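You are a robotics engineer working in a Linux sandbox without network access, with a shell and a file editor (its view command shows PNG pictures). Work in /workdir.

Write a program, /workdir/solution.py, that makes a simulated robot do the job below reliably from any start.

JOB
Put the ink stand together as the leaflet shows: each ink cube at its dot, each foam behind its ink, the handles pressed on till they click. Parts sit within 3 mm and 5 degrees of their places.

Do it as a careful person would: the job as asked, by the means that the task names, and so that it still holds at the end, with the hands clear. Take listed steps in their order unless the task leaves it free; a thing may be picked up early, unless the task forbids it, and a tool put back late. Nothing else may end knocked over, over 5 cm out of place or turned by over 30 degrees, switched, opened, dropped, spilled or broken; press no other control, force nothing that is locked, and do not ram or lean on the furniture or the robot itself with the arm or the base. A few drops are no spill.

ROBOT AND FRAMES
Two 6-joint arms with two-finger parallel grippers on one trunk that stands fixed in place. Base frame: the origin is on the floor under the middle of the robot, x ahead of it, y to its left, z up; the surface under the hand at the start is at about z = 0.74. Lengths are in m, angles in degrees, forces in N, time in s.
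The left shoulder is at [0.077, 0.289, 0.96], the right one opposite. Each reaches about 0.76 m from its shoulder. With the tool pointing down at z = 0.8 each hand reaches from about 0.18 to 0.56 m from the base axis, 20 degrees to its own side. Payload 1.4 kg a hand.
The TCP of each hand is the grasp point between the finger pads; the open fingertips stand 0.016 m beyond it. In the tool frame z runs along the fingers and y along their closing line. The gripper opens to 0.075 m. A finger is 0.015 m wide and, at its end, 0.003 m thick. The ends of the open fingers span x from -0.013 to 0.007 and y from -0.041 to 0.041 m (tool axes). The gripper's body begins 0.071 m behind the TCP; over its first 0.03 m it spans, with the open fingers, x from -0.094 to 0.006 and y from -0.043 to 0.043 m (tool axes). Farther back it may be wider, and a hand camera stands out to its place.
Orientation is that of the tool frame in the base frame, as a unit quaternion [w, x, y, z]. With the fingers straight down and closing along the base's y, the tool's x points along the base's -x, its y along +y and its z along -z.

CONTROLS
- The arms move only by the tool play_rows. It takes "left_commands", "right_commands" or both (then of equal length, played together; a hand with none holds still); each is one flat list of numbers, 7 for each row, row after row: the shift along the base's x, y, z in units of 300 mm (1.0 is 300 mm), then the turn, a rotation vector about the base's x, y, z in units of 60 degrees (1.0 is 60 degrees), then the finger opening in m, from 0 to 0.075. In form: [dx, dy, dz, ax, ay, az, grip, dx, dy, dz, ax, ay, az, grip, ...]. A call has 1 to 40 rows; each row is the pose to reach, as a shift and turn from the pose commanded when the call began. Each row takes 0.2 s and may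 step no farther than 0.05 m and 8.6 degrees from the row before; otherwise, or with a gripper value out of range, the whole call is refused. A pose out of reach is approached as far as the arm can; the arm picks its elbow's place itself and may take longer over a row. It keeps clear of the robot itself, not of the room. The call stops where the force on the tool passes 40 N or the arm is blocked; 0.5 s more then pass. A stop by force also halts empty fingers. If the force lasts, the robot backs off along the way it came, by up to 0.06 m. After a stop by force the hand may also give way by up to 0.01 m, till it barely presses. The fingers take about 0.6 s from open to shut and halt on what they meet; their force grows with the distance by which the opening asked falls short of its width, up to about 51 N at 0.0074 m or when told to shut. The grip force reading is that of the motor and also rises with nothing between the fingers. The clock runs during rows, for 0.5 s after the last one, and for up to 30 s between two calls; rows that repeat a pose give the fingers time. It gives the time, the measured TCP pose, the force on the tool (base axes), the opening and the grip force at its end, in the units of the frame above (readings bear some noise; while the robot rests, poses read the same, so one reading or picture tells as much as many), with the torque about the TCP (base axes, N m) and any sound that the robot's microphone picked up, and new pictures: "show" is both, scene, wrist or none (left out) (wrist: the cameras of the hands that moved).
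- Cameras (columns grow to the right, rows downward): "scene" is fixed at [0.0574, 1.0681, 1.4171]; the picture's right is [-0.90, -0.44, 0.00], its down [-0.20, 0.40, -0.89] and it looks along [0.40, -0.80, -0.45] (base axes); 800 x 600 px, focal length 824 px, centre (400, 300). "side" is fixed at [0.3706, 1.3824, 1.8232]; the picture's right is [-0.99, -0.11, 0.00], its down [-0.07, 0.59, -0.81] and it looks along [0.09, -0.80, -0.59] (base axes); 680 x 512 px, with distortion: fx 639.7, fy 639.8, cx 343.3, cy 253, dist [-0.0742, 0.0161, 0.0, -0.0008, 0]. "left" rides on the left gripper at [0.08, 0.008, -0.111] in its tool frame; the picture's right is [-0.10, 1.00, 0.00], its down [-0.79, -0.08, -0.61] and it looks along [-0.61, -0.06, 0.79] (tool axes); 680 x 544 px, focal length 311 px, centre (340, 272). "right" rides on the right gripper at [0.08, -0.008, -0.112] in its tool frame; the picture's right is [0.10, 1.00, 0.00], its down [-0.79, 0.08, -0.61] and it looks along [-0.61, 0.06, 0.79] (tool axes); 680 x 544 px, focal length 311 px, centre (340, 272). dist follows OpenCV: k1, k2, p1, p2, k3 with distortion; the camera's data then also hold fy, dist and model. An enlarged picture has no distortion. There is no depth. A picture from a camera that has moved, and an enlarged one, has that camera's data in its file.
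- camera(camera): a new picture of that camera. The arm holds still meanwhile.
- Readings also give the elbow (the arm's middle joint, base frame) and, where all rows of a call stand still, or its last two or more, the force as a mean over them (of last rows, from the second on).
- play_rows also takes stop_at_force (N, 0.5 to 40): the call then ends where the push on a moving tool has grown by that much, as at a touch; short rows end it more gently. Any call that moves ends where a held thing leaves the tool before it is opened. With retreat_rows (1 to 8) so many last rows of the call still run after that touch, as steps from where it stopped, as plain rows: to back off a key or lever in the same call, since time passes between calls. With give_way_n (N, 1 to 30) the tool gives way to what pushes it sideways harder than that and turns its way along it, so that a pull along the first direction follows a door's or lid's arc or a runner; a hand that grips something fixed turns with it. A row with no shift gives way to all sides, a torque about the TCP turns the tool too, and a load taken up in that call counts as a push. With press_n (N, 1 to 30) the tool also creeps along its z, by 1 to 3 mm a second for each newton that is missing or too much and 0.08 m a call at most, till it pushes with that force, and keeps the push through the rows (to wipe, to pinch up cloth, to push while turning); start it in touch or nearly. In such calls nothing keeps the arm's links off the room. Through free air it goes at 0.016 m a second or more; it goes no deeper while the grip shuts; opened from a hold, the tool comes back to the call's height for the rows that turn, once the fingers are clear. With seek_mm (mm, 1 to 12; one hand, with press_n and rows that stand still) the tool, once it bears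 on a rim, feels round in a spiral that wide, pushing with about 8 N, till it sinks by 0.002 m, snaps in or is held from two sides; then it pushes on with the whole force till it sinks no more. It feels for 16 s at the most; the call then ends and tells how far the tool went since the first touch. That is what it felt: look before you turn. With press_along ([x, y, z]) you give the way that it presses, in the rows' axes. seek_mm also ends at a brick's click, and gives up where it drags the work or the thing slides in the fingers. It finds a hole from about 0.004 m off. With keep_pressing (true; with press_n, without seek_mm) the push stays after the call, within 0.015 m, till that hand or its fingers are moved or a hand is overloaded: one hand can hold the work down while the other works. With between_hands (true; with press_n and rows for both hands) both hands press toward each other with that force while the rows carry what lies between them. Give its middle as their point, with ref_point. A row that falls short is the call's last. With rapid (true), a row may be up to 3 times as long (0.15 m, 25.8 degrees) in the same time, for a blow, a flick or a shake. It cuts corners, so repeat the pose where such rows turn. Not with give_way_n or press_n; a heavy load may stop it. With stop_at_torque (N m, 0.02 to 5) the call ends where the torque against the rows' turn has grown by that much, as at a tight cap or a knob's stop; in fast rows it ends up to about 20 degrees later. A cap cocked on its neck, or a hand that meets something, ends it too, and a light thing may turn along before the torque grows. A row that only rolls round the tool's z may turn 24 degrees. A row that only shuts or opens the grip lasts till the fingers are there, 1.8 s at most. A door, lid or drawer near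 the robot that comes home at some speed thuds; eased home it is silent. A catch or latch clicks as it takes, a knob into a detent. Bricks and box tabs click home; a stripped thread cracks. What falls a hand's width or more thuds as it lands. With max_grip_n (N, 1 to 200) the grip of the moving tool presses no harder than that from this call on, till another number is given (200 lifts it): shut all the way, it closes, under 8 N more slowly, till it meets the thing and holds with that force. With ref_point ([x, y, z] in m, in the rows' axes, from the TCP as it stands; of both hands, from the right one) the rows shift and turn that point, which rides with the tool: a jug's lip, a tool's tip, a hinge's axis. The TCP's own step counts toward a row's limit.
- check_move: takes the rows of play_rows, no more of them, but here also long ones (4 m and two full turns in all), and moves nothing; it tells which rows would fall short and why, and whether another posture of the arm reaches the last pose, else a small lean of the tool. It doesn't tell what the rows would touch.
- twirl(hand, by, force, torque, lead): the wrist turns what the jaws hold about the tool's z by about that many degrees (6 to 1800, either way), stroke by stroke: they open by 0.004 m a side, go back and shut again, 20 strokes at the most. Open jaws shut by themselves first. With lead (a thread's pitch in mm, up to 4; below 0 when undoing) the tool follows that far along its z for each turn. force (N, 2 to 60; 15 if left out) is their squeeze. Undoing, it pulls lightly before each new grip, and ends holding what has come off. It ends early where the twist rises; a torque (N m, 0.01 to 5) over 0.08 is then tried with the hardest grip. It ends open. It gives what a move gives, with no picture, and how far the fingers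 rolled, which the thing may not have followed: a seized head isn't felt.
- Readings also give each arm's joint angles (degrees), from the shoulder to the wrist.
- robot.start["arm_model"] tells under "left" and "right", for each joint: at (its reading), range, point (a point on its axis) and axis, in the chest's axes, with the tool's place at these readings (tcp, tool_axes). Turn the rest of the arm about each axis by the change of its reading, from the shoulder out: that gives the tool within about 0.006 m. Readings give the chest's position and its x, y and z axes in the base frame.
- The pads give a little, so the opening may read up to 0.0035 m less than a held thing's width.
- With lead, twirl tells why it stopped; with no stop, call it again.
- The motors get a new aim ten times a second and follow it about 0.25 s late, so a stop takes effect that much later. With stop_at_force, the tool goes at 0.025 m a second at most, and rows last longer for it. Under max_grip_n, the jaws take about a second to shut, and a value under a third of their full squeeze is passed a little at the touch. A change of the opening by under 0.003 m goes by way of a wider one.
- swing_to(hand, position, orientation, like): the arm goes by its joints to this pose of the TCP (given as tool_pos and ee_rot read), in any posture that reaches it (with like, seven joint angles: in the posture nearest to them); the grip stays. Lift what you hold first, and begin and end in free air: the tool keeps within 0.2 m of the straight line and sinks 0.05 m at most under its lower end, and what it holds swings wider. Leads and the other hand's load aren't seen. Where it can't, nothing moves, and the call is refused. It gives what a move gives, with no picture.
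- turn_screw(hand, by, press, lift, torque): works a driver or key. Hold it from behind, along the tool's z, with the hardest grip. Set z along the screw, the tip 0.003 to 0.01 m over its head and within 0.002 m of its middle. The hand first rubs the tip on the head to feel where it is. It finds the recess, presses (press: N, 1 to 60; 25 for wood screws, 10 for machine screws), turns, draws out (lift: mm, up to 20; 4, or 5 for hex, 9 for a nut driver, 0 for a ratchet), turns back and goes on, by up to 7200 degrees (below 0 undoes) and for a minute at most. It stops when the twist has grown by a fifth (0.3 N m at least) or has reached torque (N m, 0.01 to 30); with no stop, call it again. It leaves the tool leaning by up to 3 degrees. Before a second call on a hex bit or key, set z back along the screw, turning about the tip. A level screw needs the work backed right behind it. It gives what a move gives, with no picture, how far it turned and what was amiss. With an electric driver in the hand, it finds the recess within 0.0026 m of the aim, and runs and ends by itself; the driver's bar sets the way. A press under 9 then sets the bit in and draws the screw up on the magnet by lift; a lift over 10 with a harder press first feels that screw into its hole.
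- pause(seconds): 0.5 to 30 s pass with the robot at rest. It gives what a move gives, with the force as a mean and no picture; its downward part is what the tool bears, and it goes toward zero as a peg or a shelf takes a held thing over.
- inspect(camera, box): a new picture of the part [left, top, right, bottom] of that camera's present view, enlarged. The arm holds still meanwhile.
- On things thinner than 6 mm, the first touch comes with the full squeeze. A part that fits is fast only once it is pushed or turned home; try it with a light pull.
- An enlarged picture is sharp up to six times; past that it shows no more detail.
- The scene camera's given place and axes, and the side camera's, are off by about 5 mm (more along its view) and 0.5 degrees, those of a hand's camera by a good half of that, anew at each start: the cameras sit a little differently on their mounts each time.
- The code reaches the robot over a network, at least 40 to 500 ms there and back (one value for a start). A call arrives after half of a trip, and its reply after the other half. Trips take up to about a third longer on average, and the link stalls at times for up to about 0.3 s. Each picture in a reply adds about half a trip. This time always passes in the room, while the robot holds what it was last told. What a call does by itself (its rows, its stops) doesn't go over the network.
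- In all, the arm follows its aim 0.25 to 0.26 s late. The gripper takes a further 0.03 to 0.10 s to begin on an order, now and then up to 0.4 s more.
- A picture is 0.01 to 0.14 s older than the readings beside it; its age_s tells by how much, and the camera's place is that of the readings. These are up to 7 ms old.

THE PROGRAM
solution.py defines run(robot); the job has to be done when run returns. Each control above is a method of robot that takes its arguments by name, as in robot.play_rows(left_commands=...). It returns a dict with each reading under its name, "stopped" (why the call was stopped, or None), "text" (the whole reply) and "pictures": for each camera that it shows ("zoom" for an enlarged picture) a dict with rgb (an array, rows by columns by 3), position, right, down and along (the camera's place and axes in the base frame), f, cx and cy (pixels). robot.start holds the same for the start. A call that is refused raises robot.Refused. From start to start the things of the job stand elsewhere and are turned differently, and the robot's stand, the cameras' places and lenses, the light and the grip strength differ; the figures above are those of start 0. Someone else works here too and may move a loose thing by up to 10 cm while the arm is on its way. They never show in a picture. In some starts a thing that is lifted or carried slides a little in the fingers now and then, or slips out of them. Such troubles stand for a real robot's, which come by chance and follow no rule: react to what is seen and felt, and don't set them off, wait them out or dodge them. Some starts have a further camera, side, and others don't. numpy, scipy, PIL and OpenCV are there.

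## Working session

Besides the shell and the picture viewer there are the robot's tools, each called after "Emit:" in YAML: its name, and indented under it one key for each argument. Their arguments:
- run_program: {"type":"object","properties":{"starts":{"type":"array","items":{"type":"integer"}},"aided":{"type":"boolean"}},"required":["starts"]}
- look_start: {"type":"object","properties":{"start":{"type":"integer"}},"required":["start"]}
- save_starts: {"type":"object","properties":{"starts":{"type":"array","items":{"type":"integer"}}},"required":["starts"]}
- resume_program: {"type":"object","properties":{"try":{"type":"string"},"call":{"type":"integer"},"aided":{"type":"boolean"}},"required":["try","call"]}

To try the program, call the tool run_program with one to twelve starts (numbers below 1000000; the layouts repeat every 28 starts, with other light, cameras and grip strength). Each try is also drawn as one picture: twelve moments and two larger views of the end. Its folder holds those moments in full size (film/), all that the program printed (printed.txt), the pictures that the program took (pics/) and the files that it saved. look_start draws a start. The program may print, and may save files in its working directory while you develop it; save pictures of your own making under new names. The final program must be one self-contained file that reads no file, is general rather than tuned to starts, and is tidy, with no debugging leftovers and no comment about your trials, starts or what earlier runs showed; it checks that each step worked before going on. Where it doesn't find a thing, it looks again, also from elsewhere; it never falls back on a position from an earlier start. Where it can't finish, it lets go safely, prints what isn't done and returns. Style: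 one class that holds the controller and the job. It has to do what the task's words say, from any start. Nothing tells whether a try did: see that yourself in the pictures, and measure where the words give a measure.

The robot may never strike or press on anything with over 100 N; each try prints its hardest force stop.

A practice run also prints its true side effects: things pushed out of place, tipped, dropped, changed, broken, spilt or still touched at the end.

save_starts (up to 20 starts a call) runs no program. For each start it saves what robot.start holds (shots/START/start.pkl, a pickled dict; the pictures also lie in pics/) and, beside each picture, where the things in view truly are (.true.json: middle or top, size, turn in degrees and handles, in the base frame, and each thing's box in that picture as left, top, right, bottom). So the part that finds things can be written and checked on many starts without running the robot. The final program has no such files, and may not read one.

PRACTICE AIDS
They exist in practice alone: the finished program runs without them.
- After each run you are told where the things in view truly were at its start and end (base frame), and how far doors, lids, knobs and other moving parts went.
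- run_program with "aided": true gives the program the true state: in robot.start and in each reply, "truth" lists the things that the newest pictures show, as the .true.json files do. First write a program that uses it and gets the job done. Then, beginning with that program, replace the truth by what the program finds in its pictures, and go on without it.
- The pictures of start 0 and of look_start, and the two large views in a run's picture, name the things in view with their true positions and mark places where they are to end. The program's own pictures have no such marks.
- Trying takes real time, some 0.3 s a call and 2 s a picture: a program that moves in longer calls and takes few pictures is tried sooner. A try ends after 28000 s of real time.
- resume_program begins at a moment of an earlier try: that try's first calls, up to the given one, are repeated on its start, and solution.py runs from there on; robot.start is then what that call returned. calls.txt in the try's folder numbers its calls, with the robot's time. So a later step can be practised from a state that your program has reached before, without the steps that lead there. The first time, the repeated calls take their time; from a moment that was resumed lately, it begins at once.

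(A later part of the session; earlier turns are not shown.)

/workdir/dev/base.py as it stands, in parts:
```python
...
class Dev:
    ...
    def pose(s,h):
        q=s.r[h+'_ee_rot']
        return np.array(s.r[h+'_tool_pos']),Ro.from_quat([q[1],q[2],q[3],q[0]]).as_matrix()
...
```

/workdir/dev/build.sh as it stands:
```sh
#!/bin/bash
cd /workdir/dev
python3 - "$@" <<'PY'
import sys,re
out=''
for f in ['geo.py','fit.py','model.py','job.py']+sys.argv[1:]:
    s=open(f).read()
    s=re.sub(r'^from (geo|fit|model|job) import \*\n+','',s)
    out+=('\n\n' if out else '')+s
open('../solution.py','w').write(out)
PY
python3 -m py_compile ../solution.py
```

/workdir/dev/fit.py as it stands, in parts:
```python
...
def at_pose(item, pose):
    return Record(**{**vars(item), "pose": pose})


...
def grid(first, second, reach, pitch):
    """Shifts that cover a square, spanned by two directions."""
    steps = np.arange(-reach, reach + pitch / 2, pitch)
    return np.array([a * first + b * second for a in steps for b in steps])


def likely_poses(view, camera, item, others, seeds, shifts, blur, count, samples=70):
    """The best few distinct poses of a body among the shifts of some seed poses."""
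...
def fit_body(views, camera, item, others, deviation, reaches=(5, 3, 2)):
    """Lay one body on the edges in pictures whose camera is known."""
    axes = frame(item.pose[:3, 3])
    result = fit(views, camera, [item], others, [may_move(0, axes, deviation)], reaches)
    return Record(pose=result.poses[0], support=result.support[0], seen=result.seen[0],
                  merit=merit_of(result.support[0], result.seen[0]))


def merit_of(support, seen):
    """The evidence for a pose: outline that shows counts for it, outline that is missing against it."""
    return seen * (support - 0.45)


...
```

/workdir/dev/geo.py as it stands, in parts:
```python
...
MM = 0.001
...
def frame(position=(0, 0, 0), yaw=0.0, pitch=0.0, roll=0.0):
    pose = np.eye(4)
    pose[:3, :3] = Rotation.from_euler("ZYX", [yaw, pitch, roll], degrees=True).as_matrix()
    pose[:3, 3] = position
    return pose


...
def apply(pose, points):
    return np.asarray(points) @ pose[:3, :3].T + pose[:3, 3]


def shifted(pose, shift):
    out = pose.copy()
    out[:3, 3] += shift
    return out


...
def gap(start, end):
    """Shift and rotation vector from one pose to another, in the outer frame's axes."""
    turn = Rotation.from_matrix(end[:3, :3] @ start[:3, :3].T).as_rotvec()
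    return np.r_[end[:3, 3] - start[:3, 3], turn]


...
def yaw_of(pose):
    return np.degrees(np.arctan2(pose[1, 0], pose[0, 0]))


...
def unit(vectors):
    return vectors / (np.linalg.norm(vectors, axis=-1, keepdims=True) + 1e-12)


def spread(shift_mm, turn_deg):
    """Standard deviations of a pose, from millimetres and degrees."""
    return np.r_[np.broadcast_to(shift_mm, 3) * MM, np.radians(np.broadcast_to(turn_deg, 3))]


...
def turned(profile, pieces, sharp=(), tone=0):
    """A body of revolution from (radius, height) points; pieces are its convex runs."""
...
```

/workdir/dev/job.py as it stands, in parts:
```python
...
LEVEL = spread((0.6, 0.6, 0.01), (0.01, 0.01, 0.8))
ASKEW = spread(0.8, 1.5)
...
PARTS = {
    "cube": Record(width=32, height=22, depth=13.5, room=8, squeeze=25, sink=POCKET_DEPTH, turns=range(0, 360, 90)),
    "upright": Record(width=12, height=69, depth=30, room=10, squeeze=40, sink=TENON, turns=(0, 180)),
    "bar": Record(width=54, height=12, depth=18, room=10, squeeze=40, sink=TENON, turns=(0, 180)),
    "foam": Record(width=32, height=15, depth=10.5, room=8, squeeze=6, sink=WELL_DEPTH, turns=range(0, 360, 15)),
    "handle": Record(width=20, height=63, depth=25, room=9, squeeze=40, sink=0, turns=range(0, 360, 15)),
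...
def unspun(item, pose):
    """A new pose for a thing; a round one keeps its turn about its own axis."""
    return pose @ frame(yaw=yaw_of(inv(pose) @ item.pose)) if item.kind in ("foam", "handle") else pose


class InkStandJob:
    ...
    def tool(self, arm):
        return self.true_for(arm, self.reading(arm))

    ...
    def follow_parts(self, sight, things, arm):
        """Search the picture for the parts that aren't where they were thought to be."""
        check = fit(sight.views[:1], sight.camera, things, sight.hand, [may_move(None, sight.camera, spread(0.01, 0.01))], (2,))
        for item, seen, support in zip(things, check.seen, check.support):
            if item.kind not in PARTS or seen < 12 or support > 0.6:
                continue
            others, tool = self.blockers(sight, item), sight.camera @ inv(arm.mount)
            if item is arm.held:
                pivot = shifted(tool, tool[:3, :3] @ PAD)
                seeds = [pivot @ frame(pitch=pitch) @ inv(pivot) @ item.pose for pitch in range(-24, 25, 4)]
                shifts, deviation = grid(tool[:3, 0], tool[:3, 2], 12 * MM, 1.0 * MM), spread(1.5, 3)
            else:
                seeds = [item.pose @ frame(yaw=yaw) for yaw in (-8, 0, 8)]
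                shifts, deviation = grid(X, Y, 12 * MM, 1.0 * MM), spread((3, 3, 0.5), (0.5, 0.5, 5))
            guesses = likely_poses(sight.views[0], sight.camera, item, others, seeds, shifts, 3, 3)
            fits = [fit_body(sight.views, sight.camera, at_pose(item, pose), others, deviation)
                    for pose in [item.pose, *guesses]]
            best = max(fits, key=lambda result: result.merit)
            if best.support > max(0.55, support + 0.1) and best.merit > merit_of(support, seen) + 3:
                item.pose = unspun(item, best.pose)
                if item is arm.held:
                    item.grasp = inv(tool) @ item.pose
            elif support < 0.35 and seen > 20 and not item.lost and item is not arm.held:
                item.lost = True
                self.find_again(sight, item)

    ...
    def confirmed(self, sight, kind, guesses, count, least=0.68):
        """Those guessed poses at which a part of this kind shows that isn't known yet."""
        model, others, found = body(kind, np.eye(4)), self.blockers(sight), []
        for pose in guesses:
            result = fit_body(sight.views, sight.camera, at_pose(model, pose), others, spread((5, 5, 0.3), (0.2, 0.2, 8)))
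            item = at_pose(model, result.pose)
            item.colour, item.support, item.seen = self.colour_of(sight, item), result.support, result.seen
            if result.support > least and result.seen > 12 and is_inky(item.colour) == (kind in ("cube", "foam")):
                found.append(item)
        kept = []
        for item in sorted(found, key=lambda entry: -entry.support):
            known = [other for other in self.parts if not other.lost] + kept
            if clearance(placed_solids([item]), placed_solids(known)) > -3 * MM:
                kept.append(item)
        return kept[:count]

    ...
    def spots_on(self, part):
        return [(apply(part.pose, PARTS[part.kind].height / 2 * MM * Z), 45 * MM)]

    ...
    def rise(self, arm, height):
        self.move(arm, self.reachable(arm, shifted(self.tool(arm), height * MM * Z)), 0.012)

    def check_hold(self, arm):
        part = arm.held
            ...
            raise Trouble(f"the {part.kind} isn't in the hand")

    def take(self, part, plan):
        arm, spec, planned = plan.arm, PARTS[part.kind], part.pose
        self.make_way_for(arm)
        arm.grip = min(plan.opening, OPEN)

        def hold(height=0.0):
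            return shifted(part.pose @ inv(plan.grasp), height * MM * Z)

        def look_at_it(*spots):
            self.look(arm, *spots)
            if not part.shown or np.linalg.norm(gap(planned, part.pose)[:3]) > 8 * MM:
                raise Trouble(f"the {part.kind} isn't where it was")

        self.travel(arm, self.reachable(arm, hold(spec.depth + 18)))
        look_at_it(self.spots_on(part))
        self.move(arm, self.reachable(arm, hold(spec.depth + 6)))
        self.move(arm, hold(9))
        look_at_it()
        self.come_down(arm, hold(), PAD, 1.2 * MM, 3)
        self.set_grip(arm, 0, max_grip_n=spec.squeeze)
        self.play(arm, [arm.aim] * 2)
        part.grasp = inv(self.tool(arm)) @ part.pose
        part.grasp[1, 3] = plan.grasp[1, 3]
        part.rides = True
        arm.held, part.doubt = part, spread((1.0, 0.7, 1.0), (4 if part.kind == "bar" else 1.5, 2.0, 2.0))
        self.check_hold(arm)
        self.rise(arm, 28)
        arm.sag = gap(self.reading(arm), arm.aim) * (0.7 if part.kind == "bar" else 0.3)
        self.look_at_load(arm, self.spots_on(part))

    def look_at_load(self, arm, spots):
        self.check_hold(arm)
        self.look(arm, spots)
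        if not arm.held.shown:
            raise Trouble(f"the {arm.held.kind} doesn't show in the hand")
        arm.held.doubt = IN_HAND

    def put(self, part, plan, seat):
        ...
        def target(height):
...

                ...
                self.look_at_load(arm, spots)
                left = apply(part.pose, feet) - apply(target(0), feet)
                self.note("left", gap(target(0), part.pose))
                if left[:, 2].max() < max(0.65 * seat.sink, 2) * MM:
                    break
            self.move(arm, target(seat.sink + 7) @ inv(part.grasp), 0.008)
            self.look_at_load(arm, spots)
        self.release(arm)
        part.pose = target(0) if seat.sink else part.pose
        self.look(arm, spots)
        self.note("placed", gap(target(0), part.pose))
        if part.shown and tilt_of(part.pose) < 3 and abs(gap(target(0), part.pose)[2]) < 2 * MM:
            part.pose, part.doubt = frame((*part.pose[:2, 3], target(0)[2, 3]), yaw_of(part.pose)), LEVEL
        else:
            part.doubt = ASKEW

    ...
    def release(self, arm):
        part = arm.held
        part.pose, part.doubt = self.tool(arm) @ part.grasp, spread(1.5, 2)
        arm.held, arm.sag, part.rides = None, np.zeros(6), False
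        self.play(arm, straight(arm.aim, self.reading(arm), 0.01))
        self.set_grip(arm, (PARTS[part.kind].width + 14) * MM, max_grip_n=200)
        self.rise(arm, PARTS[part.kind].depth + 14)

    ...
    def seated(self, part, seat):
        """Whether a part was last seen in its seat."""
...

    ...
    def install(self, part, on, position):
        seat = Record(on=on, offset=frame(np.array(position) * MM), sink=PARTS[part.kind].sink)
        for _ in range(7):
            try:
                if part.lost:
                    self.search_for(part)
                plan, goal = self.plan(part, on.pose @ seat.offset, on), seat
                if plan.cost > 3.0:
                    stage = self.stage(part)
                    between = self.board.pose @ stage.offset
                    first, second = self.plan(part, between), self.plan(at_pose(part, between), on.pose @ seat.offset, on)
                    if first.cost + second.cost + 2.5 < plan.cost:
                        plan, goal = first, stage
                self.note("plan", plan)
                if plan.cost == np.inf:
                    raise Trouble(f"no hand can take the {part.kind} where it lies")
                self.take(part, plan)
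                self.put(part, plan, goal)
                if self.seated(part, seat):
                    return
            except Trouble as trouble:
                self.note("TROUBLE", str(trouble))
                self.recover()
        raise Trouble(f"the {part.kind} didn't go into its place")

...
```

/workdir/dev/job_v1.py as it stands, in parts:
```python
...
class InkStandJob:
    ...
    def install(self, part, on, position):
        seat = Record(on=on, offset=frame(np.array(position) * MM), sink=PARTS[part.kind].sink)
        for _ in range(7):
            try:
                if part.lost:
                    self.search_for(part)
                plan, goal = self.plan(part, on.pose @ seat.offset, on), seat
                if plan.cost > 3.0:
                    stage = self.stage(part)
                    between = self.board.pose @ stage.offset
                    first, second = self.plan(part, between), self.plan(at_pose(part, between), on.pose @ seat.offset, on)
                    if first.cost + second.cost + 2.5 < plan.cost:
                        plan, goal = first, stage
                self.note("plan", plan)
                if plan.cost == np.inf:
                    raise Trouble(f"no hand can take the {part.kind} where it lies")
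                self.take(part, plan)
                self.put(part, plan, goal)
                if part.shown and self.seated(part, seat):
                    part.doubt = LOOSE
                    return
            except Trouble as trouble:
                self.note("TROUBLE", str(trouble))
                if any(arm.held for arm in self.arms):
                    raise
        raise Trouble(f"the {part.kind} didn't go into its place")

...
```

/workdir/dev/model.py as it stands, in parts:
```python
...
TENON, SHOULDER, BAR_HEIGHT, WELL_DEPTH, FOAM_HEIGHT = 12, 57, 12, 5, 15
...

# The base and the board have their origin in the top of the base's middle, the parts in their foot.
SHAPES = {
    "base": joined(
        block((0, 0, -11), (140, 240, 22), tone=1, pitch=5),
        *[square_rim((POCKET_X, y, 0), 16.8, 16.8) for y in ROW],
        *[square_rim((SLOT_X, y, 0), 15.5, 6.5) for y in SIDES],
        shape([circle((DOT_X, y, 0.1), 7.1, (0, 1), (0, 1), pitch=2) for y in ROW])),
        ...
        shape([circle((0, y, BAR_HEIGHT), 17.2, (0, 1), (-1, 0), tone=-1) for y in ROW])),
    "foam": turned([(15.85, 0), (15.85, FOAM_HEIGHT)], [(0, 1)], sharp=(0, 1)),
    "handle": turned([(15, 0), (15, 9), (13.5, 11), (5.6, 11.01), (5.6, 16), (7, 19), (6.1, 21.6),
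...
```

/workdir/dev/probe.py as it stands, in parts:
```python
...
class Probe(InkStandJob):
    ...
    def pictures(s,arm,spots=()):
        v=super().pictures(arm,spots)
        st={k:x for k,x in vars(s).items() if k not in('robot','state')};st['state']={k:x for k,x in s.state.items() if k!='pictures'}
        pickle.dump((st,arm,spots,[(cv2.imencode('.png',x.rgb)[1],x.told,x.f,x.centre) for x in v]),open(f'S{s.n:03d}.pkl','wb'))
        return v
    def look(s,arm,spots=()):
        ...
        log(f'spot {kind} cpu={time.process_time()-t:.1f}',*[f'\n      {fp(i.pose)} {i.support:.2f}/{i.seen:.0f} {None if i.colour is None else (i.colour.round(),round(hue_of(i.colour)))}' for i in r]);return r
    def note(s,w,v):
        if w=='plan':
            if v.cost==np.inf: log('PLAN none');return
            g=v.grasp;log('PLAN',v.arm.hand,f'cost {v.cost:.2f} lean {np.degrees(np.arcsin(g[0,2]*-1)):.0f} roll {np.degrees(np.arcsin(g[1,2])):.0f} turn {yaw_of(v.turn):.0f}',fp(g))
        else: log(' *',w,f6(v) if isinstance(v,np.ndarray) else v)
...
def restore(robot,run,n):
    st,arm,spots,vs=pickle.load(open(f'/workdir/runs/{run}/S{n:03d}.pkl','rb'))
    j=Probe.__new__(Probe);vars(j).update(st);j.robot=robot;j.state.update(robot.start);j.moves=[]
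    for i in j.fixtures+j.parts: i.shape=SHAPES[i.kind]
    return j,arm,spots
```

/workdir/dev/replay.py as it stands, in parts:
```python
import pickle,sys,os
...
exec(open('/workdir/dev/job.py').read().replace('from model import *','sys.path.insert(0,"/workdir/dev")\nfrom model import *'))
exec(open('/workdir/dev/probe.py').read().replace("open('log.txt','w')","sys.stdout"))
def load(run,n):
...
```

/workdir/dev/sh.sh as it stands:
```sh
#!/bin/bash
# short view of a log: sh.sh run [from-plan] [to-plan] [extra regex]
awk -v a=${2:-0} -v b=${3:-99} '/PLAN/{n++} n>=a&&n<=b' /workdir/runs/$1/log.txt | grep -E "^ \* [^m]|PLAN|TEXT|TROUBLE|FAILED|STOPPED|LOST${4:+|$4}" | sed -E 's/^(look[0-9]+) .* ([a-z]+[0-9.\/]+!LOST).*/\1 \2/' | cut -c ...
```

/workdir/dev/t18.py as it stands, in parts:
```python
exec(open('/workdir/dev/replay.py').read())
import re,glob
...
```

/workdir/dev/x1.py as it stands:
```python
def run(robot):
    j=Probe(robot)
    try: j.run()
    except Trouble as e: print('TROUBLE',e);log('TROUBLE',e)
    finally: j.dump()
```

```bash
cd /workdir/dev; python3 - <<'E'
s=open('model.py').read()
s=s.replace('''# The base and the board have''','''
def foam_shape(scale=1.0):
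    radius, half = 15.85 * scale, FOAM_HEIGHT / 2
    return turned([(radius, half * (1 - scale)), (radius, half * (1 + scale))], [(0, 1)], sharp=(0, 1))


# The base and the board have''')
s=s.replace('''turned([(15.85, 0), (15.85, FOAM_HEIGHT)], [(0, 1)], sharp=(0, 1)),''','foam_shape(),')
open('model.py','w').write(s)
s=open('job.py').read()
s=s.replace('''        self.check_hold(arm)
        self.rise(arm, 28)
''','''        self.check_hold(arm)
        if part.kind == "foam":
            self.allow_for_squash(arm, part)
        self.rise(arm, 28)
''')
s=s.replace('''    def look_at_load(''','''    def allow_for_squash(self, arm, foam):
        """A gripped foam looks smaller, which must not be taken for its being farther off."""
        eye, middle = arm.mount[:3, 3], FOAM_HEIGHT / 2 * MM * Z
        known = np.linalg.norm(apply(foam.grasp, middle) - eye)
        foam.doubt = spread((5, 1, 5), 2)
        foam.grasp = shifted(foam.grasp, 3 * MM * unit(apply(foam.grasp, middle) - eye))
        self.look_at_load(arm, self.spots_on(foam))
        sight_line = apply(foam.grasp, middle) - eye
        scale = known / np.linalg.norm(sight_line)
        foam.grasp, foam.shape = shifted(foam.grasp, (scale - 1) * sight_line), foam_shape(scale)
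        self.note("scale", f"{scale:.3f}")

    def look_at_load(''')
s=s.replace('''        part.pose, part.doubt = self.tool(arm) @ part.grasp, spread(1.5, 2)
''','''        part.pose, part.doubt, part.shape = self.tool(arm) @ part.grasp, LEVEL, SHAPES[part.kind]
''')
a=s.index("        part.pose = target(0) if seat.sink else part.pose");b=s.index("    def note(")
s=s[:a]+'''        part.pose = target(0) if seat.sink else frame((*part.pose[:2, 3], target(0)[2, 3]), yaw_of(part.pose))
        self.look(arm, spots)
        self.note("placed", gap(target(0), part.pose))

'''+s[b:]
s=s.replace('''            if item.kind not in PARTS or seen < 12 or support > 0.6:''','''            if item.kind not in PARTS or item.placed or seen < 12 or support > 0.6:''')
s=s.replace('''            best = max(fits, key=lambda result: result.merit)
            if best.support > max(0.55, support + 0.1) and best.merit > merit_of(support, seen) + 3:
                item.pose = unspun(item, best.pose)
''','''            best, doubt = max(fits, key=lambda result: result.merit), item.doubt
            if best.support < 0.6 and item is not arm.held:
                seeds = [shifted(item.pose, lift * MM * Z) @ frame(pitch=pitch, roll=roll)
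                         for lift in (2, 6) for pitch in (-14, 0, 14) for roll in (-14, 0, 14)]
                guesses = likely_poses(sight.views[0], sight.camera, item, others, seeds, shifts, 3, 4)
                fits = [fit_body(sight.views, sight.camera, at_pose(item, pose), others, spread(3, 6)) for pose in guesses]
                tilted = max([best, *fits], key=lambda result: result.merit)
                if tilted.support > best.support + 0.15:
                    best, doubt = tilted, ASKEW
            if best.support > max(0.55, support + 0.1) and best.merit > merit_of(support, seen) + 3:
                item.pose, item.doubt = unspun(item, best.pose), doubt
''')
s=s.replace("shifts, deviation = grid(X, Y, 12 * MM, 1.0 * MM), spread((3, 3, 0.5), (0.5, 0.5, 5))","shifts, deviation = grid(X, Y, 12 * MM, 1.0 * MM), spread((3, 3, 0.01), (0.01, 0.01, 5))")
s=s.replace("spread((5, 5, 0.3), (0.2, 0.2, 8))","spread((5, 5, 0.01), (0.01, 0.01, 8))")
s=s.replace('''                if self.seated(part, seat):
                    return
''','''                if part.shown and self.seated(part, seat):
                    part.placed = True
                    return
''')
open('job.py','w').write(s)
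s=open('replay.py').read()
s=s.replace("    for i in j.fixtures+j.parts: i.shape=SHAPES[i.kind]\n","    for i in j.fixtures+j.parts: i.shape=i.shape if i.rides else SHAPES[i.kind]\n")
open('replay.py','w').write(s)
s=open('probe.py').read()
s=s.replace("    for i in j.fixtures+j.parts: i.shape=SHAPES[i.kind]\n","    for i in j.fixtures+j.parts: i.shape=i.shape if i.rides else SHAPES[i.kind]\n")
s=s.replace("cv2.imencode('.png',x.rgb)[1]","cv2.imencode('.png',x.rgb,[16,1])[1]")
open('probe.py','w').write(s)
E
./build.sh probe.py x1.py
```

```text
(no output)
```

Emit:
run_program:
  starts: [1,2,3,4,10,14]
  aided: true

```text
start 1: the program ran to its end; ended at 1231 s after 753 calls; force stops 0; side effects: none; picture: runs/017_start1/film.png
truly, at the start (base frame, m): beech upright middle [0.49, 0.245, 0.785], turned -90.0 degrees; beech upright middle [0.49, 0.325, 0.785], turned -90.0 degrees; well bar middle [0.605, 0.277, 0.765], turned -90.0 degrees; mint green ink cube middle [0.47, -0.198, 0.76], turned -90.0 degrees; mint green blending foam middle [0.535, -0.266, 0.756], turned -90.0 degrees; teal ink cube middle [0.476, -0.257, 0.76], turned -17.0 degrees; teal blending foam middle [0.535, -0.13, 0.756], turned -90.0 degrees; blue ink cube middle [0.47, -0.13, 0.76], turned -90.0 degrees; blue blending foam middle [0.535, -0.198, 0.756], turned -90.0 degrees; beech handle middle [0.6, -0.13, 0.78], turned -90.0 degrees; beech handle middle [0.589, -0.183, 0.78], turned -127.0 degrees; beech handle middle [0.6, -0.266, 0.78], turned -90.0 degrees; ink stand base middle [0.492, 0.045, 0.76], turned -90.0 degrees; ink project board middle [0.565, 0.045, 0.751], turned -90.0 degrees
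truly, at the end (base frame, m): beech upright middle [0.527, -0.056, 0.793], turned -90.0 degrees; beech upright middle [0.527, 0.148, 0.793], turned -90.0 degrees; well bar middle [0.526, 0.047, 0.822], turned -90.0 degrees; mint green ink cube middle [0.46, 0.106, 0.772], turned -90.0 degrees; mint green blending foam middle [0.527, 0.107, 0.83], turned -48.0 degrees; teal ink cube middle [0.461, 0.046, 0.772], turned 1.0 degrees; teal blending foam middle [0.674, 0.092, 0.766], turned -71.0 degrees; blue ink cube middle [0.46, -0.014, 0.772], turned -90.0 degrees; blue blending foam middle [0.526, -0.013, 0.83], turned -59.0 degrees; beech handle middle [0.527, 0.107, 0.87], turned -46.0 degrees; beech handle middle [0.637, 0.079, 0.762], turned -67.0 degrees; beech handle middle [0.6, -0.266, 0.78], turned -90.0 degrees; ink project board middle [0.565, 0.045, 0.751], turned -90.0 degrees; ink stand base middle [0.493, 0.046, 0.76], turned -90.0 degrees; ink stand leaflet middle [0.842, 0.082, 0.873], turned -91.0 degrees; teal tea towel middle [0.507, 0.557, 0.749], its own corners [[0.405, 0.679, 0.741], [0.416, 0.435, 0.741], [0.596, 0.432, 0.742], [0.607, 0.677, 0.741]], 53% lying open
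TROUBLE the handle didn't go into its place

start 2: the program ran to its end; ended at 586 s after 388 calls; force stops 0; side effects: none; picture: runs/017_start2/film.png
truly, at the start (base frame, m): beech upright middle [0.49, 0.245, 0.785], turned -90.0 degrees; beech upright middle [0.49, 0.325, 0.785], turned -90.0 degrees; well bar middle [0.605, 0.277, 0.765], turned -90.0 degrees; mint green ink cube middle [0.47, -0.198, 0.76], turned -90.0 degrees; mint green blending foam middle [0.535, -0.266, 0.756], turned -90.0 degrees; teal ink cube middle [0.47, -0.266, 0.76], turned -90.0 degrees; teal blending foam middle [0.535, -0.13, 0.756], turned -90.0 degrees; blue ink cube middle [0.47, -0.13, 0.76], turned -90.0 degrees; blue blending foam middle [0.535, -0.198, 0.756], turned -90.0 degrees; beech handle middle [0.611, -0.145, 0.78], turned 79.0 degrees; beech handle middle [0.6, -0.198, 0.78], turned -90.0 degrees; beech handle middle [0.592, -0.251, 0.78], turned -1.0 degrees; ink stand base middle [0.492, 0.045, 0.76], turned -90.0 degrees; ink project board middle [0.565, 0.045, 0.751], turned -90.0 degrees
truly, at the end (base frame, m): beech upright middle [0.528, -0.057, 0.793], turned -90.0 degrees; beech upright middle [0.527, 0.147, 0.793], turned -90.0 degrees; well bar middle [0.528, 0.045, 0.822], turned -90.0 degrees; mint green ink cube middle [0.46, 0.105, 0.772], turned -91.0 degrees; mint green blending foam middle [0.529, 0.106, 0.83], turned -59.0 degrees; teal ink cube middle [0.46, 0.046, 0.772], turned -90.0 degrees; teal blending foam middle [0.528, 0.045, 0.83], turned -60.0 degrees; blue ink cube middle [0.46, -0.015, 0.772], turned -89.0 degrees; blue blending foam middle [0.528, -0.015, 0.83], turned -88.0 degrees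; beech handle middle [0.529, 0.106, 0.87], turned 110.0 degrees; beech handle middle [0.528, 0.045, 0.87], turned -60.0 degrees; beech handle middle [0.528, -0.015, 0.87], turned -1.0 degrees; teal tea towel middle [0.506, 0.557, 0.749], its own corners [[0.404, 0.679, 0.741], [0.416, 0.435, 0.741], [0.596, 0.433, 0.742], [0.606, 0.678, 0.741]], 53% lying open; ink stand base middle [0.492, 0.045, 0.76], turned -90.0 degrees

start 3: the program ran to its end; ended at 1085 s after 761 calls; force stops 0; side effects: none; picture: runs/017_start3/film.png
truly, at the start (base frame, m): beech upright middle [0.49, 0.245, 0.785], turned -90.0 degrees; beech upright middle [0.49, 0.325, 0.785], turned -90.0 degrees; well bar middle [0.605, 0.277, 0.765], turned -90.0 degrees; mint green ink cube middle [0.47, -0.198, 0.76], turned -90.0 degrees; mint green blending foam middle [0.535, -0.266, 0.756], turned -90.0 degrees; teal ink cube middle [0.483, -0.267, 0.76], turned 167.0 degrees; teal blending foam middle [0.535, -0.13, 0.756], turned -90.0 degrees; blue ink cube middle [0.47, -0.13, 0.76], turned -90.0 degrees; blue blending foam middle [0.535, -0.198, 0.756], turned -90.0 degrees; beech handle middle [0.59, -0.116, 0.78], turned 134.0 degrees; beech handle middle [0.6, -0.198, 0.78], turned -90.0 degrees; beech handle middle [0.6, -0.266, 0.78], turned -90.0 degrees; ink stand base middle [0.492, 0.045, 0.76], turned -90.0 degrees; ink project board middle [0.565, 0.045, 0.751], turned -90.0 degrees
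truly, at the end (base frame, m): beech upright middle [0.527, -0.058, 0.793], turned -90.0 degrees; beech upright middle [0.528, 0.146, 0.793], turned -90.0 degrees; well bar middle [0.527, 0.044, 0.822], turned -90.0 degrees; mint green ink cube middle [0.46, 0.105, 0.772], turned -89.0 degrees; mint green blending foam middle [0.672, 0.093, 0.766], turned -99.0 degrees; teal ink cube middle [0.461, 0.045, 0.772], turned 180.0 degrees; teal blending foam middle [0.527, 0.044, 0.83], turned -61.0 degrees; blue ink cube middle [0.46, -0.014, 0.772], turned -90.0 degrees; blue blending foam middle [0.526, -0.016, 0.83], turned -91.0 degrees; beech handle middle [0.633, 0.097, 0.762], turned 58.0 degrees; beech handle middle [0.6, -0.198, 0.78], turned -90.0 degrees; beech handle middle [0.6, -0.266, 0.78], turned -90.0 degrees; ink project board middle [0.565, 0.045, 0.751], turned -90.0 degrees; ink stand base middle [0.492, 0.045, 0.76], turned -90.0 degrees; ink stand leaflet middle [0.848, 0.049, 0.873], turned -88.0 degrees; teal tea towel middle [0.507, 0.557, 0.749], its own corners [[0.405, 0.679, 0.741], [0.416, 0.435, 0.741], [0.596, 0.432, 0.742], [0.607, 0.677, 0.741]], 53% lying open
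TROUBLE the handle didn't go into its place

start 4: the program ran to its end; ended at 456 s after 381 calls; force stops 0; side effects: is dauber mint is still touched; picture: runs/017_start4/film.png
truly, at the start (base frame, m): beech upright middle [0.49, 0.245, 0.785], turned -90.0 degrees; beech upright middle [0.49, 0.325, 0.785], turned -90.0 degrees; well bar middle [0.605, 0.277, 0.765], turned -90.0 degrees; mint green ink cube middle [0.482, -0.193, 0.76], turned -118.0 degrees; mint green blending foam middle [0.535, -0.266, 0.756], turned -90.0 degrees; teal ink cube middle [0.47, -0.266, 0.76], turned -90.0 degrees; teal blending foam middle [0.553, -0.148, 0.756], turned 5.0 degrees; blue ink cube middle [0.47, -0.13, 0.76], turned -90.0 degrees; blue blending foam middle [0.535, -0.198, 0.756], turned -90.0 degrees; beech handle middle [0.6, -0.13, 0.78], turned -90.0 degrees; beech handle middle [0.593, -0.209, 0.78], turned -36.0 degrees; beech handle middle [0.6, -0.266, 0.78], turned -90.0 degrees; ink stand base middle [0.492, 0.045, 0.76], turned -90.0 degrees; ink project board middle [0.565, 0.045, 0.751], turned -90.0 degrees
truly, at the end (base frame, m): beech upright middle [0.528, -0.057, 0.793], turned -90.0 degrees; beech upright middle [0.527, 0.147, 0.793], turned -90.0 degrees; well bar middle [0.527, 0.045, 0.822], turned -90.0 degrees; mint green ink cube middle [0.459, 0.105, 0.772], turned -90.0 degrees; mint green blending foam middle [0.525, 0.105, 0.835], turned -64.0 degrees; teal ink cube middle [0.46, 0.045, 0.772], turned -91.0 degrees; teal blending foam middle [0.553, -0.148, 0.756], turned 5.0 degrees; blue ink cube middle [0.46, -0.016, 0.772], turned -89.0 degrees; blue blending foam middle [0.535, -0.198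, 0.756], turned -90.0 degrees; beech handle middle [0.6, -0.13, 0.78], turned -90.0 degrees; beech handle middle [0.593, -0.209, 0.78], turned -36.0 degrees; beech handle middle [0.6, -0.266, 0.78], turned -90.0 degrees; ink stand base middle [0.492, 0.045, 0.76], turned -90.0 degrees; ink project board middle [0.565, 0.045, 0.751], turned -90.0 degrees; ink stand leaflet middle [0.852, 0.012, 0.873], turned -85.0 degrees
TROUBLE stop here

start 10: the program ran to its end; ended at 976 s after 687 calls; force stops 0; side effects: none; picture: runs/017_start10/film.png
truly, at the start (base frame, m): beech upright middle [0.49, 0.295, 0.785], turned -90.0 degrees; beech upright middle [0.49, 0.375, 0.785], turned -90.0 degrees; well bar middle [0.605, 0.327, 0.765], turned -90.0 degrees; mint green ink cube middle [0.47, -0.148, 0.76], turned -90.0 degrees; mint green blending foam middle [0.523, -0.231, 0.756], turned -47.0 degrees; teal ink cube middle [0.47, -0.216, 0.76], turned -90.0 degrees; teal blending foam middle [0.535, -0.08, 0.756], turned -90.0 degrees; blue ink cube middle [0.47, -0.08, 0.76], turned -90.0 degrees; blue blending foam middle [0.537, -0.13, 0.756], turned -173.0 degrees; beech handle middle [0.6, -0.08, 0.78], turned -90.0 degrees; beech handle middle [0.6, -0.148, 0.78], turned -90.0 degrees; beech handle middle [0.6, -0.216, 0.78], turned -90.0 degrees; ink stand base middle [0.492, 0.095, 0.76], turned -90.0 degrees; ink project board middle [0.565, 0.095, 0.751], turned -90.0 degrees
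truly, at the end (base frame, m): beech upright middle [0.529, -0.005, 0.793], turned -90.0 degrees; beech upright middle [0.529, 0.199, 0.793], turned -90.0 degrees; well bar middle [0.53, 0.097, 0.822], turned -90.0 degrees; mint green ink cube middle [0.462, 0.156, 0.772], turned 1.0 degrees; mint green blending foam middle [0.529, 0.158, 0.83], turned 34.0 degrees; teal ink cube middle [0.462, 0.096, 0.772], turned -90.0 degrees; teal blending foam middle [0.531, 0.098, 0.83], turned -60.0 degrees; blue ink cube middle [0.461, 0.037, 0.772], turned -90.0 degrees; blue blending foam middle [0.529, 0.039, 0.83], turned -128.0 degrees; beech handle middle [0.529, 0.158, 0.87], turned -60.0 degrees; beech handle middle [0.531, 0.098, 0.87], turned -60.0 degrees; beech handle middle [0.529, 0.039, 0.87], turned -60.0 degrees; ink stand base middle [0.493, 0.096, 0.76], turned -90.0 degrees; teal tea towel middle [0.507, 0.607, 0.749], its own corners [[0.405, 0.729, 0.741], [0.416, 0.485, 0.741], [0.596, 0.482, 0.742], [0.607, 0.727, 0.741]], 53% lying open; ink project board middle [0.565, 0.095, 0.751], turned -90.0 degrees

start 14: the program ran to its end; ended at 571 s after 473 calls; force stops 0; side effects: none; picture: runs/017_start14/film.png
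truly, at the start (base frame, m): beech upright middle [0.49, 0.195, 0.785], turned -90.0 degrees; beech upright middle [0.49, 0.275, 0.785], turned -90.0 degrees; well bar middle [0.605, 0.227, 0.765], turned -90.0 degrees; mint green ink cube middle [0.47, -0.248, 0.76], turned -90.0 degrees; mint green blending foam middle [0.535, -0.316, 0.756], turned -90.0 degrees; teal ink cube middle [0.47, -0.316, 0.76], turned -90.0 degrees; teal blending foam middle [0.519, -0.176, 0.756], turned 86.0 degrees; blue ink cube middle [0.47, -0.18, 0.76], turned -90.0 degrees; blue blending foam middle [0.535, -0.248, 0.756], turned -90.0 degrees; beech handle middle [0.603, -0.164, 0.78], turned 127.0 degrees; beech handle middle [0.6, -0.248, 0.78], turned -90.0 degrees; beech handle middle [0.589, -0.304, 0.78], turned -104.0 degrees; ink stand base middle [0.492, -0.005, 0.76], turned -90.0 degrees; ink project board middle [0.565, -0.005, 0.751], turned -90.0 degrees
truly, at the end (base frame, m): beech upright middle [0.527, -0.107, 0.793], turned -90.0 degrees; beech upright middle [0.527, 0.097, 0.793], turned -90.0 degrees; well bar middle [0.526, -0.005, 0.822], turned -90.0 degrees; mint green ink cube middle [0.46, 0.056, 0.772], turned -89.0 degrees; mint green blending foam middle [0.526, 0.056, 0.83], turned -46.0 degrees; teal ink cube middle [0.461, -0.005, 0.772], turned -90.0 degrees; teal blending foam middle [0.526, -0.003, 0.83], turned 11.0 degrees; blue ink cube middle [0.46, -0.064, 0.772], turned -90.0 degrees; blue blending foam middle [0.527, -0.064, 0.83], turned -78.0 degrees; beech handle middle [0.526, 0.056, 0.87], turned 142.0 degrees; beech handle middle [0.526, -0.003, 0.87], turned -60.0 degrees; beech handle middle [0.527, -0.064, 0.87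], turned -89.0 degrees; teal tea towel middle [0.507, 0.507, 0.749], its own corners [[0.405, 0.629, 0.741], [0.416, 0.385, 0.741], [0.596, 0.382, 0.742], [0.607, 0.627, 0.741]], 53% lying open; ink stand base middle [0.492, -0.005, 0.76], turned -90.0 degrees
```

```bash
cd /workdir/dev; for s in 1 3 4 10 14; do echo == $s; grep -E "PLAN|TROUBLE|placed|STOPPED|snap" ../runs/017_start$s/log.txt | sed -E 's/PLAN (.)[a-z]* cost ([0-9.]+) lean (-?[0-9]+).*/\n\1\3/; s/ \* placed \[([^|]*)\|.*/[\1]/; s/ +TEXT [0-9]+ heard: snap/snap/; s/ \* TROUBLE the/T:/' | tr -d '\n' | sed -E 's/([]a-z])([rl]-?[0-9])/\1; \2/g'; echo; done
```

```text
== 1
r5[-0.4 0.6 0.0 ]; r15[0.4 0.1 0.0 ]; r30[0.2 0.8 -0.0 ]; l35[-0.0 0.2 0.0 ]; l10[-0.2 -0.4 0.0 ]; l10[-0.6 0.0 0.0 ]; r35[1.0 1.6 0.0 ]; r30[-0.8 0.9 -0.0 ]; r20[-4.1 -2.3 4.2 ]; r31[-0.7 -1.7 -0.0 ]; r40snap[-0.3 -0.8 0.0 ]; r35snap[-0.9 0.2 0.0 ]T: handle wasn't foundT: handle wasn't foundT: handle wasn't foundT: handle wasn't foundT: handle wasn't foundT: handle wasn't foundTROUBLE the handle didn't go into its place
== 3
r5[-0.3 0.8 0.0 ]; r15[1.3 0.7 0.0 ]; r30[0.4 0.8 -0.0 ]; l30[-0.3 -0.5 0.0 ]; l5[0.6 0.4 0.0 ]; l5[-0.6 -0.3 0.0 ]; r40[-0.3 -0.3 0.0 ]; r30[0.2 0.4 0.0 ]; r25[0.3 0.9 0.0 ]; r40snap[1.6 1.9 0.0 ]; l15[2.4 -0.1 0.0 ]; l15[1.7 -0.9 0.0 ]T: handle wasn't foundT: handle wasn't foundT: handle wasn't foundT: handle wasn't foundTROUBLE the handle didn't go into its place
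== 4
r5[0.1 -0.5 -0.0 ]; r15[0.4 0.0 0.0 ]; r30[0.1 0.5 0.0 ]; l35[0.2 0.4 -0.0 ]; l10[0.1 -0.3 0.0 ]; l10[-0.2 -0.5 -0.0 ]; r40[-4.4 -1.7 4.0 ]; l28[-4.6 -1.1 3.7 ]; l26[-4.3 -0.9 3.6 ]; l26T: foam doesn't show in the handTROUBLE stop here
== 10
r15[0.3 0.9 0.0 ]; r25[1.2 -0.4 -0.0 ]; r40[0.1 1.4 0.0 ]; l30[0.3 0.1 0.0 ]; l10[0.8 -0.4 0.0 ]; l0[-0.8 -0.2 0.0 ]; r0[-0.4 -0.4 -0.0 ]; l0[0.7 1.3 0.0 ]; r35[0.5 0.2 0.0 ]; r30[-0.3 0.6 0.0 ]; r50snap[-1.3 -1.2 0.0 ]; r40snap[1.2 0.9 0.0 ]; r30snap[-0.0 0.1 0.0 ]
== 14
r-0[0.2 0.8 0.0 ]; r5[1.1 0.5 0.0 ]; r20[0.5 0.7 0.0 ]; l-0[1.4 0.1 0.0 ]; r10[0.8 -0.4 -0.0 ]; l15[-0.1 0.2 0.0 ]; l10[-0.6 -0.1 0.0 ]; r30[-0.2 0.2 0.0 ]; r25[-0.7 0.9 0.0 ]; r15[0.5 0.9 0.0 ]; r35snap[1.9 0.8 0.0 ]; r25snap[1.3 0.9 0.0 ]; r20snap[1.3 0.5 0.0 ]
```

```bash
cd /workdir/dev; W=150 ./sh.sh 017_start1 12 12 "held|truth han|^look|miss|play" | sed -E 's/ dq .* op / op /' | tail -32 | head -24;  echo; W=150 ./sh.sh 017_start3 10 10 "held|truth|^look|play" | sed -E 's/ dq .* op / op /'| tail -14
```

```text
look170 han0.21/69!LOST
  play#726 t=1151.5 l n=15 read 584.9 240.7 890.0 lag [-1.7 -0.2 -4.3 | 0.3 0.3 0.3] op 74.9 F [2.8, -0.4, -0.4] 
look171 #727 l cpu=0.2 surprise [-0.1 -1.4 -0.2 | 0.1 -0.0 -0.0] boa1.00/60 bas0.63/21 sto0.81/113 bar0.63/89 foa0.72/9 han0.90/10 upr1.00/13
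 * TROUBLE the handle wasn't found
  play#728 t=1156.4 l n=17 read 506.6 49.3 901.6 lag [-0.1 0.8 2.3 | -0.2 -0.2 0.0] op 74.9 F [-5.6, 3.2, -1.1] 
look172 han0.28/46!LOST
  play#730 t=1162.9 l n=23 read 270.3 329.3 949.4 lag [-0.1 -0.5 -0.2 | 0.3 -0.1 -0.1] op 74.9 F [0.7, -0.4, -0.2] 
  play#731 t=1167.2 r n=18 read 495.7 -137.2 901.2 lag [-0.5 -0.2 2.1 | -0.1 0.1 0.0] op 74.6 F [3.6, 1.0, 1.1] 
look173 han0.07/47!LOST
  play#733 t=1172.7 r n=18 read 270.1 -329.7 948.9 lag [0.3 -0.1 1.0 | -0.2 -0.1 0.4] op 74.6 F [1.5, -0.1, 0.6] 
  play#734 t=1177.8 l n=22 read 489.0 42.7 900.4 lag [-0.5 0.6 1.7 | -0.2 -0.0 -0.2] op 74.9 F [-2.1, 1.5, -0.7]
look174 han0.27/43!LOST
  play#736 t=1183.2 l n=17 read 496.4 240.0 901.5 lag [-0.3 0.4 2.7 | 0.1 -0.2 0.3] op 74.9 F [-2.4, 0.1, -0.6] 
look175 han0.07/45!LOST
  play#738 t=1188.0 l n=15 read 270.5 329.5 948.4 lag [0.2 -0.3 0.2 | 0.0 -0.0 -0.1] op 74.9 F [1.3, 1.1, 0.5] 
  play#739 t=1191.7 r n=15 read 373.5 -134.8 901.3 lag [-1.7 -0.7 2.0 | 0.3 0.2 -0.0] op 74.6 F [-0.9, -1.7, 0.6]
look176 #740 r cpu=0.3 surprise [1.4 -0.1 0.1 | 0.0 0.0 -0.1] boa0.95/92 bas0.86/168 sto0.81/32 bar0.86/99 cub1.00/28 cub1.00/29 cub1.00/29 han0.88/31
  play#741 t=1196.4 r n=15 read 271.2 -329.5 949.7 lag [0.5 -0.0 1.5 | -0.1 -0.2 0.2] op 74.6 F [1.2, 0.3, -0.4] 
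  play#742 t=1201.1 l n=20 read 374.9 41.9 900.8 lag [-0.3 1.2 1.1 | -0.1 0.3 0.2] op 74.9 F [-1.4, 1.6, -1.0] 
look177 han0.29/18!LOST
  play#744 t=1205.6 l n=13 read 375.6 238.2 897.4 lag [-0.7 0.1 -1.1 | 0.3 0.3 0.1] op 74.9 F [1.0, -0.4, 0.0] 
look178 #745 l cpu=0.3 surprise [-0.2 -1.0 -0.2 | 0.0 0.0 -0.1] boa0.99/98 bas0.79/162 sto0.86/93 bar0.94/105 cub0.98/30 cub0.99/29 cub0.99/28 foa0.90
  play#746 t=1209.3 l n=10 read 270.5 329.1 950.0 lag [0.1 -0.7 -0.0 | 0.1 -0.3 0.3] op 74.9 F [0.8, -1.0, 0.0] 
  play#747 t=1214.1 r n=21 read 586.7 -140.5 903.4 lag [-0.4 -0.7 5.1 | 0.3 -0.3 0.3] op 74.6 F [-3.0, -1.0, 0.6

  play#350 t=408.2 r n=4 read 519.3 106.9 902.7 lag [2.6 1.2 6.3 | 0.6 -1.0 -0.3] op 19.2 F [-2.1, -2.1, -0.1] 
 * press [-2.6 -1.2 -6.3 | -0.6 1.0 0.3]
  play#351 t=409.6 r n=4 read 519.2 107.3 902.4 lag [3.3 2.5 9.9 | 1.0 -1.3 -0.2] op 19.2 F [0.5, -0.2, 1.3] 
 * press [-3.3 -2.5 -9.9 | -1.0 1.3 0.2]
   TEXT 352 heard: snap
  play#352 t=411.0 r n=4 read 519.1 107.4 901.5 lag [4.0 3.4 13.0 | 1.2 -1.6 -0.2] op 19.2 F [0.1, -0.5, 3.5] 
 * press [-4.0 -3.4 -13.0 | -1.2 1.6 0.2]
  play#353 t=412.2 r n=3 read 519.6 107.0 902.3 lag [0.5 -0.4 0.8 | -0.1 0.1 -0.0] op 19.2 F [-3.4, -2.9, -2.1] 
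  play#354 t=413.2 r n=1 read 519.3 107.5 902.0 lag [0.2 0.1 0.5 | -0.0 -0.0 0.1] op 34.1 F [0.2, 0.6, 0.9] {'max
  play#355 t=415.0 r n=6 read 519.9 107.2 944.2 lag [0.7 0.7 3.2 | 0.3 -0.4 -0.0] op 34.1 F [-2.8, -1.7, -0.5] 
look87 #357 r cpu=0.3 surprise [-0.5 0.0 0.5 | -0.1 0.1 -0.0] boa1.00/77 bas0.96/15 sto0.87/247 bar0.84/192 foa1.00/14 foa0.71/47 han0.89/118 upr0.97/
     truth foam est-true [-1.5 -0.8  0.5] tilt 0 0.0
     truth handle est-true [ 0.1  1.2 -0.5] tilt 0 0.0
 * placed [1.6 1.9 0.0 | 0.0 0.0 -0.0]
```

```bash
cd /workdir/dev; W=150 ./sh.sh 017_start4 7 8 "held|truth foam|miss" | head -44
```

```text
PLAN right cost 3.18 lean 40 roll -0 turn 30 (7.9 0.0 20.7 | 180.0 -40.0 -180.0)
     truth foam est-true [-1.4 -1.1  0.4] tilt 0 0.0
 * miss [-0.6 -0.2 -2.2 | -0.1 0.0 0.0]
     held foam [-1.0 -0.0 1.1 | 0.2 -0.8 -0.2] (531.0 -272.5 747.8 | -0.3 -0.7 -0.2)
     truth foam est-true [ 2.9 -0.7 -1.8] tilt 0 0.7
 * scale 0.971
     held foam [-0.1 -0.0 0.1 | -0.1 0.0 -0.0] (523.4 -273.0 770.3 | -0.2 0.1 -0.2)
     truth foam est-true [-1.1 -1.2 -0.3] tilt 1 0.2
     held foam [-0.0 -0.0 0.0 | -0.1 -0.0 -0.1] (523.9 97.1 848.3 | 29.7 -0.3 -0.1)
     truth foam est-true [ 0.7 -0.3  0.8] tilt 0 0.3
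     held foam [-3.1 -0.8 5.0 | 1.0 -0.3 -0.7] (527.2 100.6 834.8 | 29.7 -0.3 -1.3)
     truth foam est-true [ 4.9  2.5 -1.8] tilt 0 1.4
 * miss [0.1 0.0 3.2 | 0.4 -0.0 0.0]
 * miss [-0.5 -0.6 -1.9 | -0.0 0.1 -0.1]
     held foam [-0.0 0.2 -0.1 | -0.2 -0.2 0.2] (520.6 100.6 826.7 | 29.8 -0.4 0.3)
     truth foam est-true [ 5.   2.4 -1.8] tilt 1 0.5
 * left [-0.7 2.2 3.7 | 0.5 -0.2 0.2]
     held foam [0.1 -0.0 -0.2 | -0.0 -0.0 0.1] (519.7 99.3 834.0 | 29.6 0.1 0.3)
     truth foam est-true [ 4.2  2.2 -1.5] tilt 2 0.3
 * miss [0.7 -0.5 -1.0 | -0.3 -0.1 0.1]
 * miss [-0.6 -1.1 -3.8 | -0.2 0.2 -0.0]
 * miss [0.2 -0.1 0.3 | -0.1 0.0 -0.0]
     held foam [0.3 0.1 -0.3 | -0.1 1.8 0.1] (522.8 99.6 826.4 | 29.7 1.1 0.1)
     truth foam est-true [ 4.1  2.5 -1.1] tilt 2 1.1
 * left [1.3 1.2 3.4 | -0.4 1.1 0.1]
     held foam [0.2 -0.2 -0.2 | 0.0 0.4 -0.1] (520.8 95.3 827.0 | 29.6 1.3 -0.5)
     truth foam est-true [ 4.   2.3 -1.5] tilt 2 1.4
 * miss [-0.2 1.3 1.1 | 0.4 -0.3 0.1]
 * miss [-1.3 0.3 -0.2 | 0.2 0.0 0.0]
 * miss [-0.1 -0.1 0.8 | -0.1 0.0 0.1]
     held foam [0.2 0.2 -0.3 | -0.1 1.4 0.2] (523.6 99.7 826.7 | 29.5 0.2 0.5)
     truth foam est-true [ 4.2  2.5 -0.8] tilt 1 0.5
 * left [2.2 1.4 3.7 | 0.3 0.4 -0.1]
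     held foam [-0.2 0.1 0.1 | -0.0 -0.2 -0.0] (520.5 96.8 828.8 | 29.4 0.2 -0.0)
     truth foam est-true [ 5.   2.7 -0.7] tilt 1 0.2
 * miss [-0.9 -0.8 -2.8 | -0.4 0.4 -0.2]
 * miss [0.3 -0.3 -1.9 | -0.2 0.0 -0.1]
     held foam [0.1 0.1 -0.1 | -0.1 0.1 0.0] (522.0 99.4 827.2 | 29.8 -0.5 0.2)
     truth foam est-true [ 4.4  2.2 -0.3] tilt 1 0.6
 * left [0.7 1.2 4.2 | 0.5 -0.3 0.1]
     held foam [0.1 0.1 0.2 | 0.0 0.6 0.1] (520.4 98.1 830.0 | 29.8 0.9 0.1)
     truth foam est-true [ 4.8  2.1 -1.5] tilt 1 0.9
 * miss [0.9 0.3 3.7 | 0.1 -0.5 -0.1]
 * miss [0.6 0.8 2.3 | 0.3 -0.0 0.0]
```

```bash
cd /workdir/dev; W=170 ./sh.sh 017_start1 12 12 "held|truth han|^look|play" | sed -E 's/ dq .* op / op /' | grep -A16 "snap" | head -22; ls ../runs/017_start1/film
```

```text
   TEXT 484 heard: snap
  play#484 t=609.7 r n=5 read 518.6 57.3 905.4 lag [-0.6 0.2 -0.2 | -0.1 -0.1 -0.0] op 18.9 F [2.2, 1.1, 0.3] 
look106 #486 r cpu=0.3 surprise [0.3 -0.0 -0.4 | -0.0 0.1 0.0] boa1.00/78 bas0.87/23 sto0.90/118 bar0.71/311 cub0.98/28 foa0.21/41 foa0.83/43 foa0.89/26 han0.96/91 han0.9
     held handle [0.1 -0.0 -0.1 | 0.0 0.2 0.0] (538.5 35.3 839.1 | 14.9 0.1 -0.1)
     truth handle est-true [1.1 0.4 0.6] tilt 0 0.1
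 * before [1.4 0.5 1.1 | -0.1 0.1 -0.0]
  play#487 t=612.4 r n=6 read 518.4 57.2 904.9 lag [0.6 0.4 -1.6 | -0.2 0.0 -0.0] op 18.9 F [4.4, 3.2, 1.4] 
  play#488 t=614.2 r n=6 read 516.6 55.9 905.0 lag [-0.1 -0.5 -3.1 | -0.2 0.3 0.1] op 18.9 F [2.1, 1.8, 0.4] 
  play#489 t=615.9 r n=5 read 516.1 56.8 907.1 lag [-0.9 0.0 -1.9 | -0.2 0.4 0.2] op 18.9 F [-0.8, 0.5, 1.1] 
  play#490 t=617.6 r n=5 read 516.4 56.2 905.2 lag [-1.1 -0.5 -3.7 | -0.2 0.3 0.2] op 18.9 F [2.3, 2.4, -0.6] 
look107 #492 r cpu=0.3 surprise [0.3 0.4 -0.2 | 0.1 0.1 0.1] boa1.00/78 bas0.84/23 sto0.90/121 bar0.69/321 cub0.98/32 foa0.20/41 foa0.70/41 foa0.80/27 han0.93/91 han0.92/
     held handle [-0.0 -0.0 0.0 | 0.1 0.0 0.1] (536.5 34.7 838.7 | 15.0 0.1 0.1)
     truth handle est-true [0.2 0.8 0.2] tilt 0 0.1
 * before [-0.7 -0.3 0.7 | 0.1 0.2 0.0]
  play#493 t=619.9 r n=4 read 517.0 56.8 904.6 lag [0.5 0.7 2.1 | 0.4 -0.3 0.0] op 18.9 F [0.9, -0.3, 0.3] 
 * press [-0.5 -0.7 -2.1 | -0.4 0.3 -0.0]
  play#494 t=621.3 r n=4 read 516.5 56.0 904.2 lag [1.1 0.4 5.7 | 0.6 -0.6 -0.0] op 18.9 F [-2.0, -1.4, 0.8] 
00_0s.png
01_45s.png
02_95s.png
03_138s.png
04_197s.png
05_283s.png
06_444s.png
07_608s.png
08_757s.png
09_888s.png
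10_1100s.png
11_1231s.png
```

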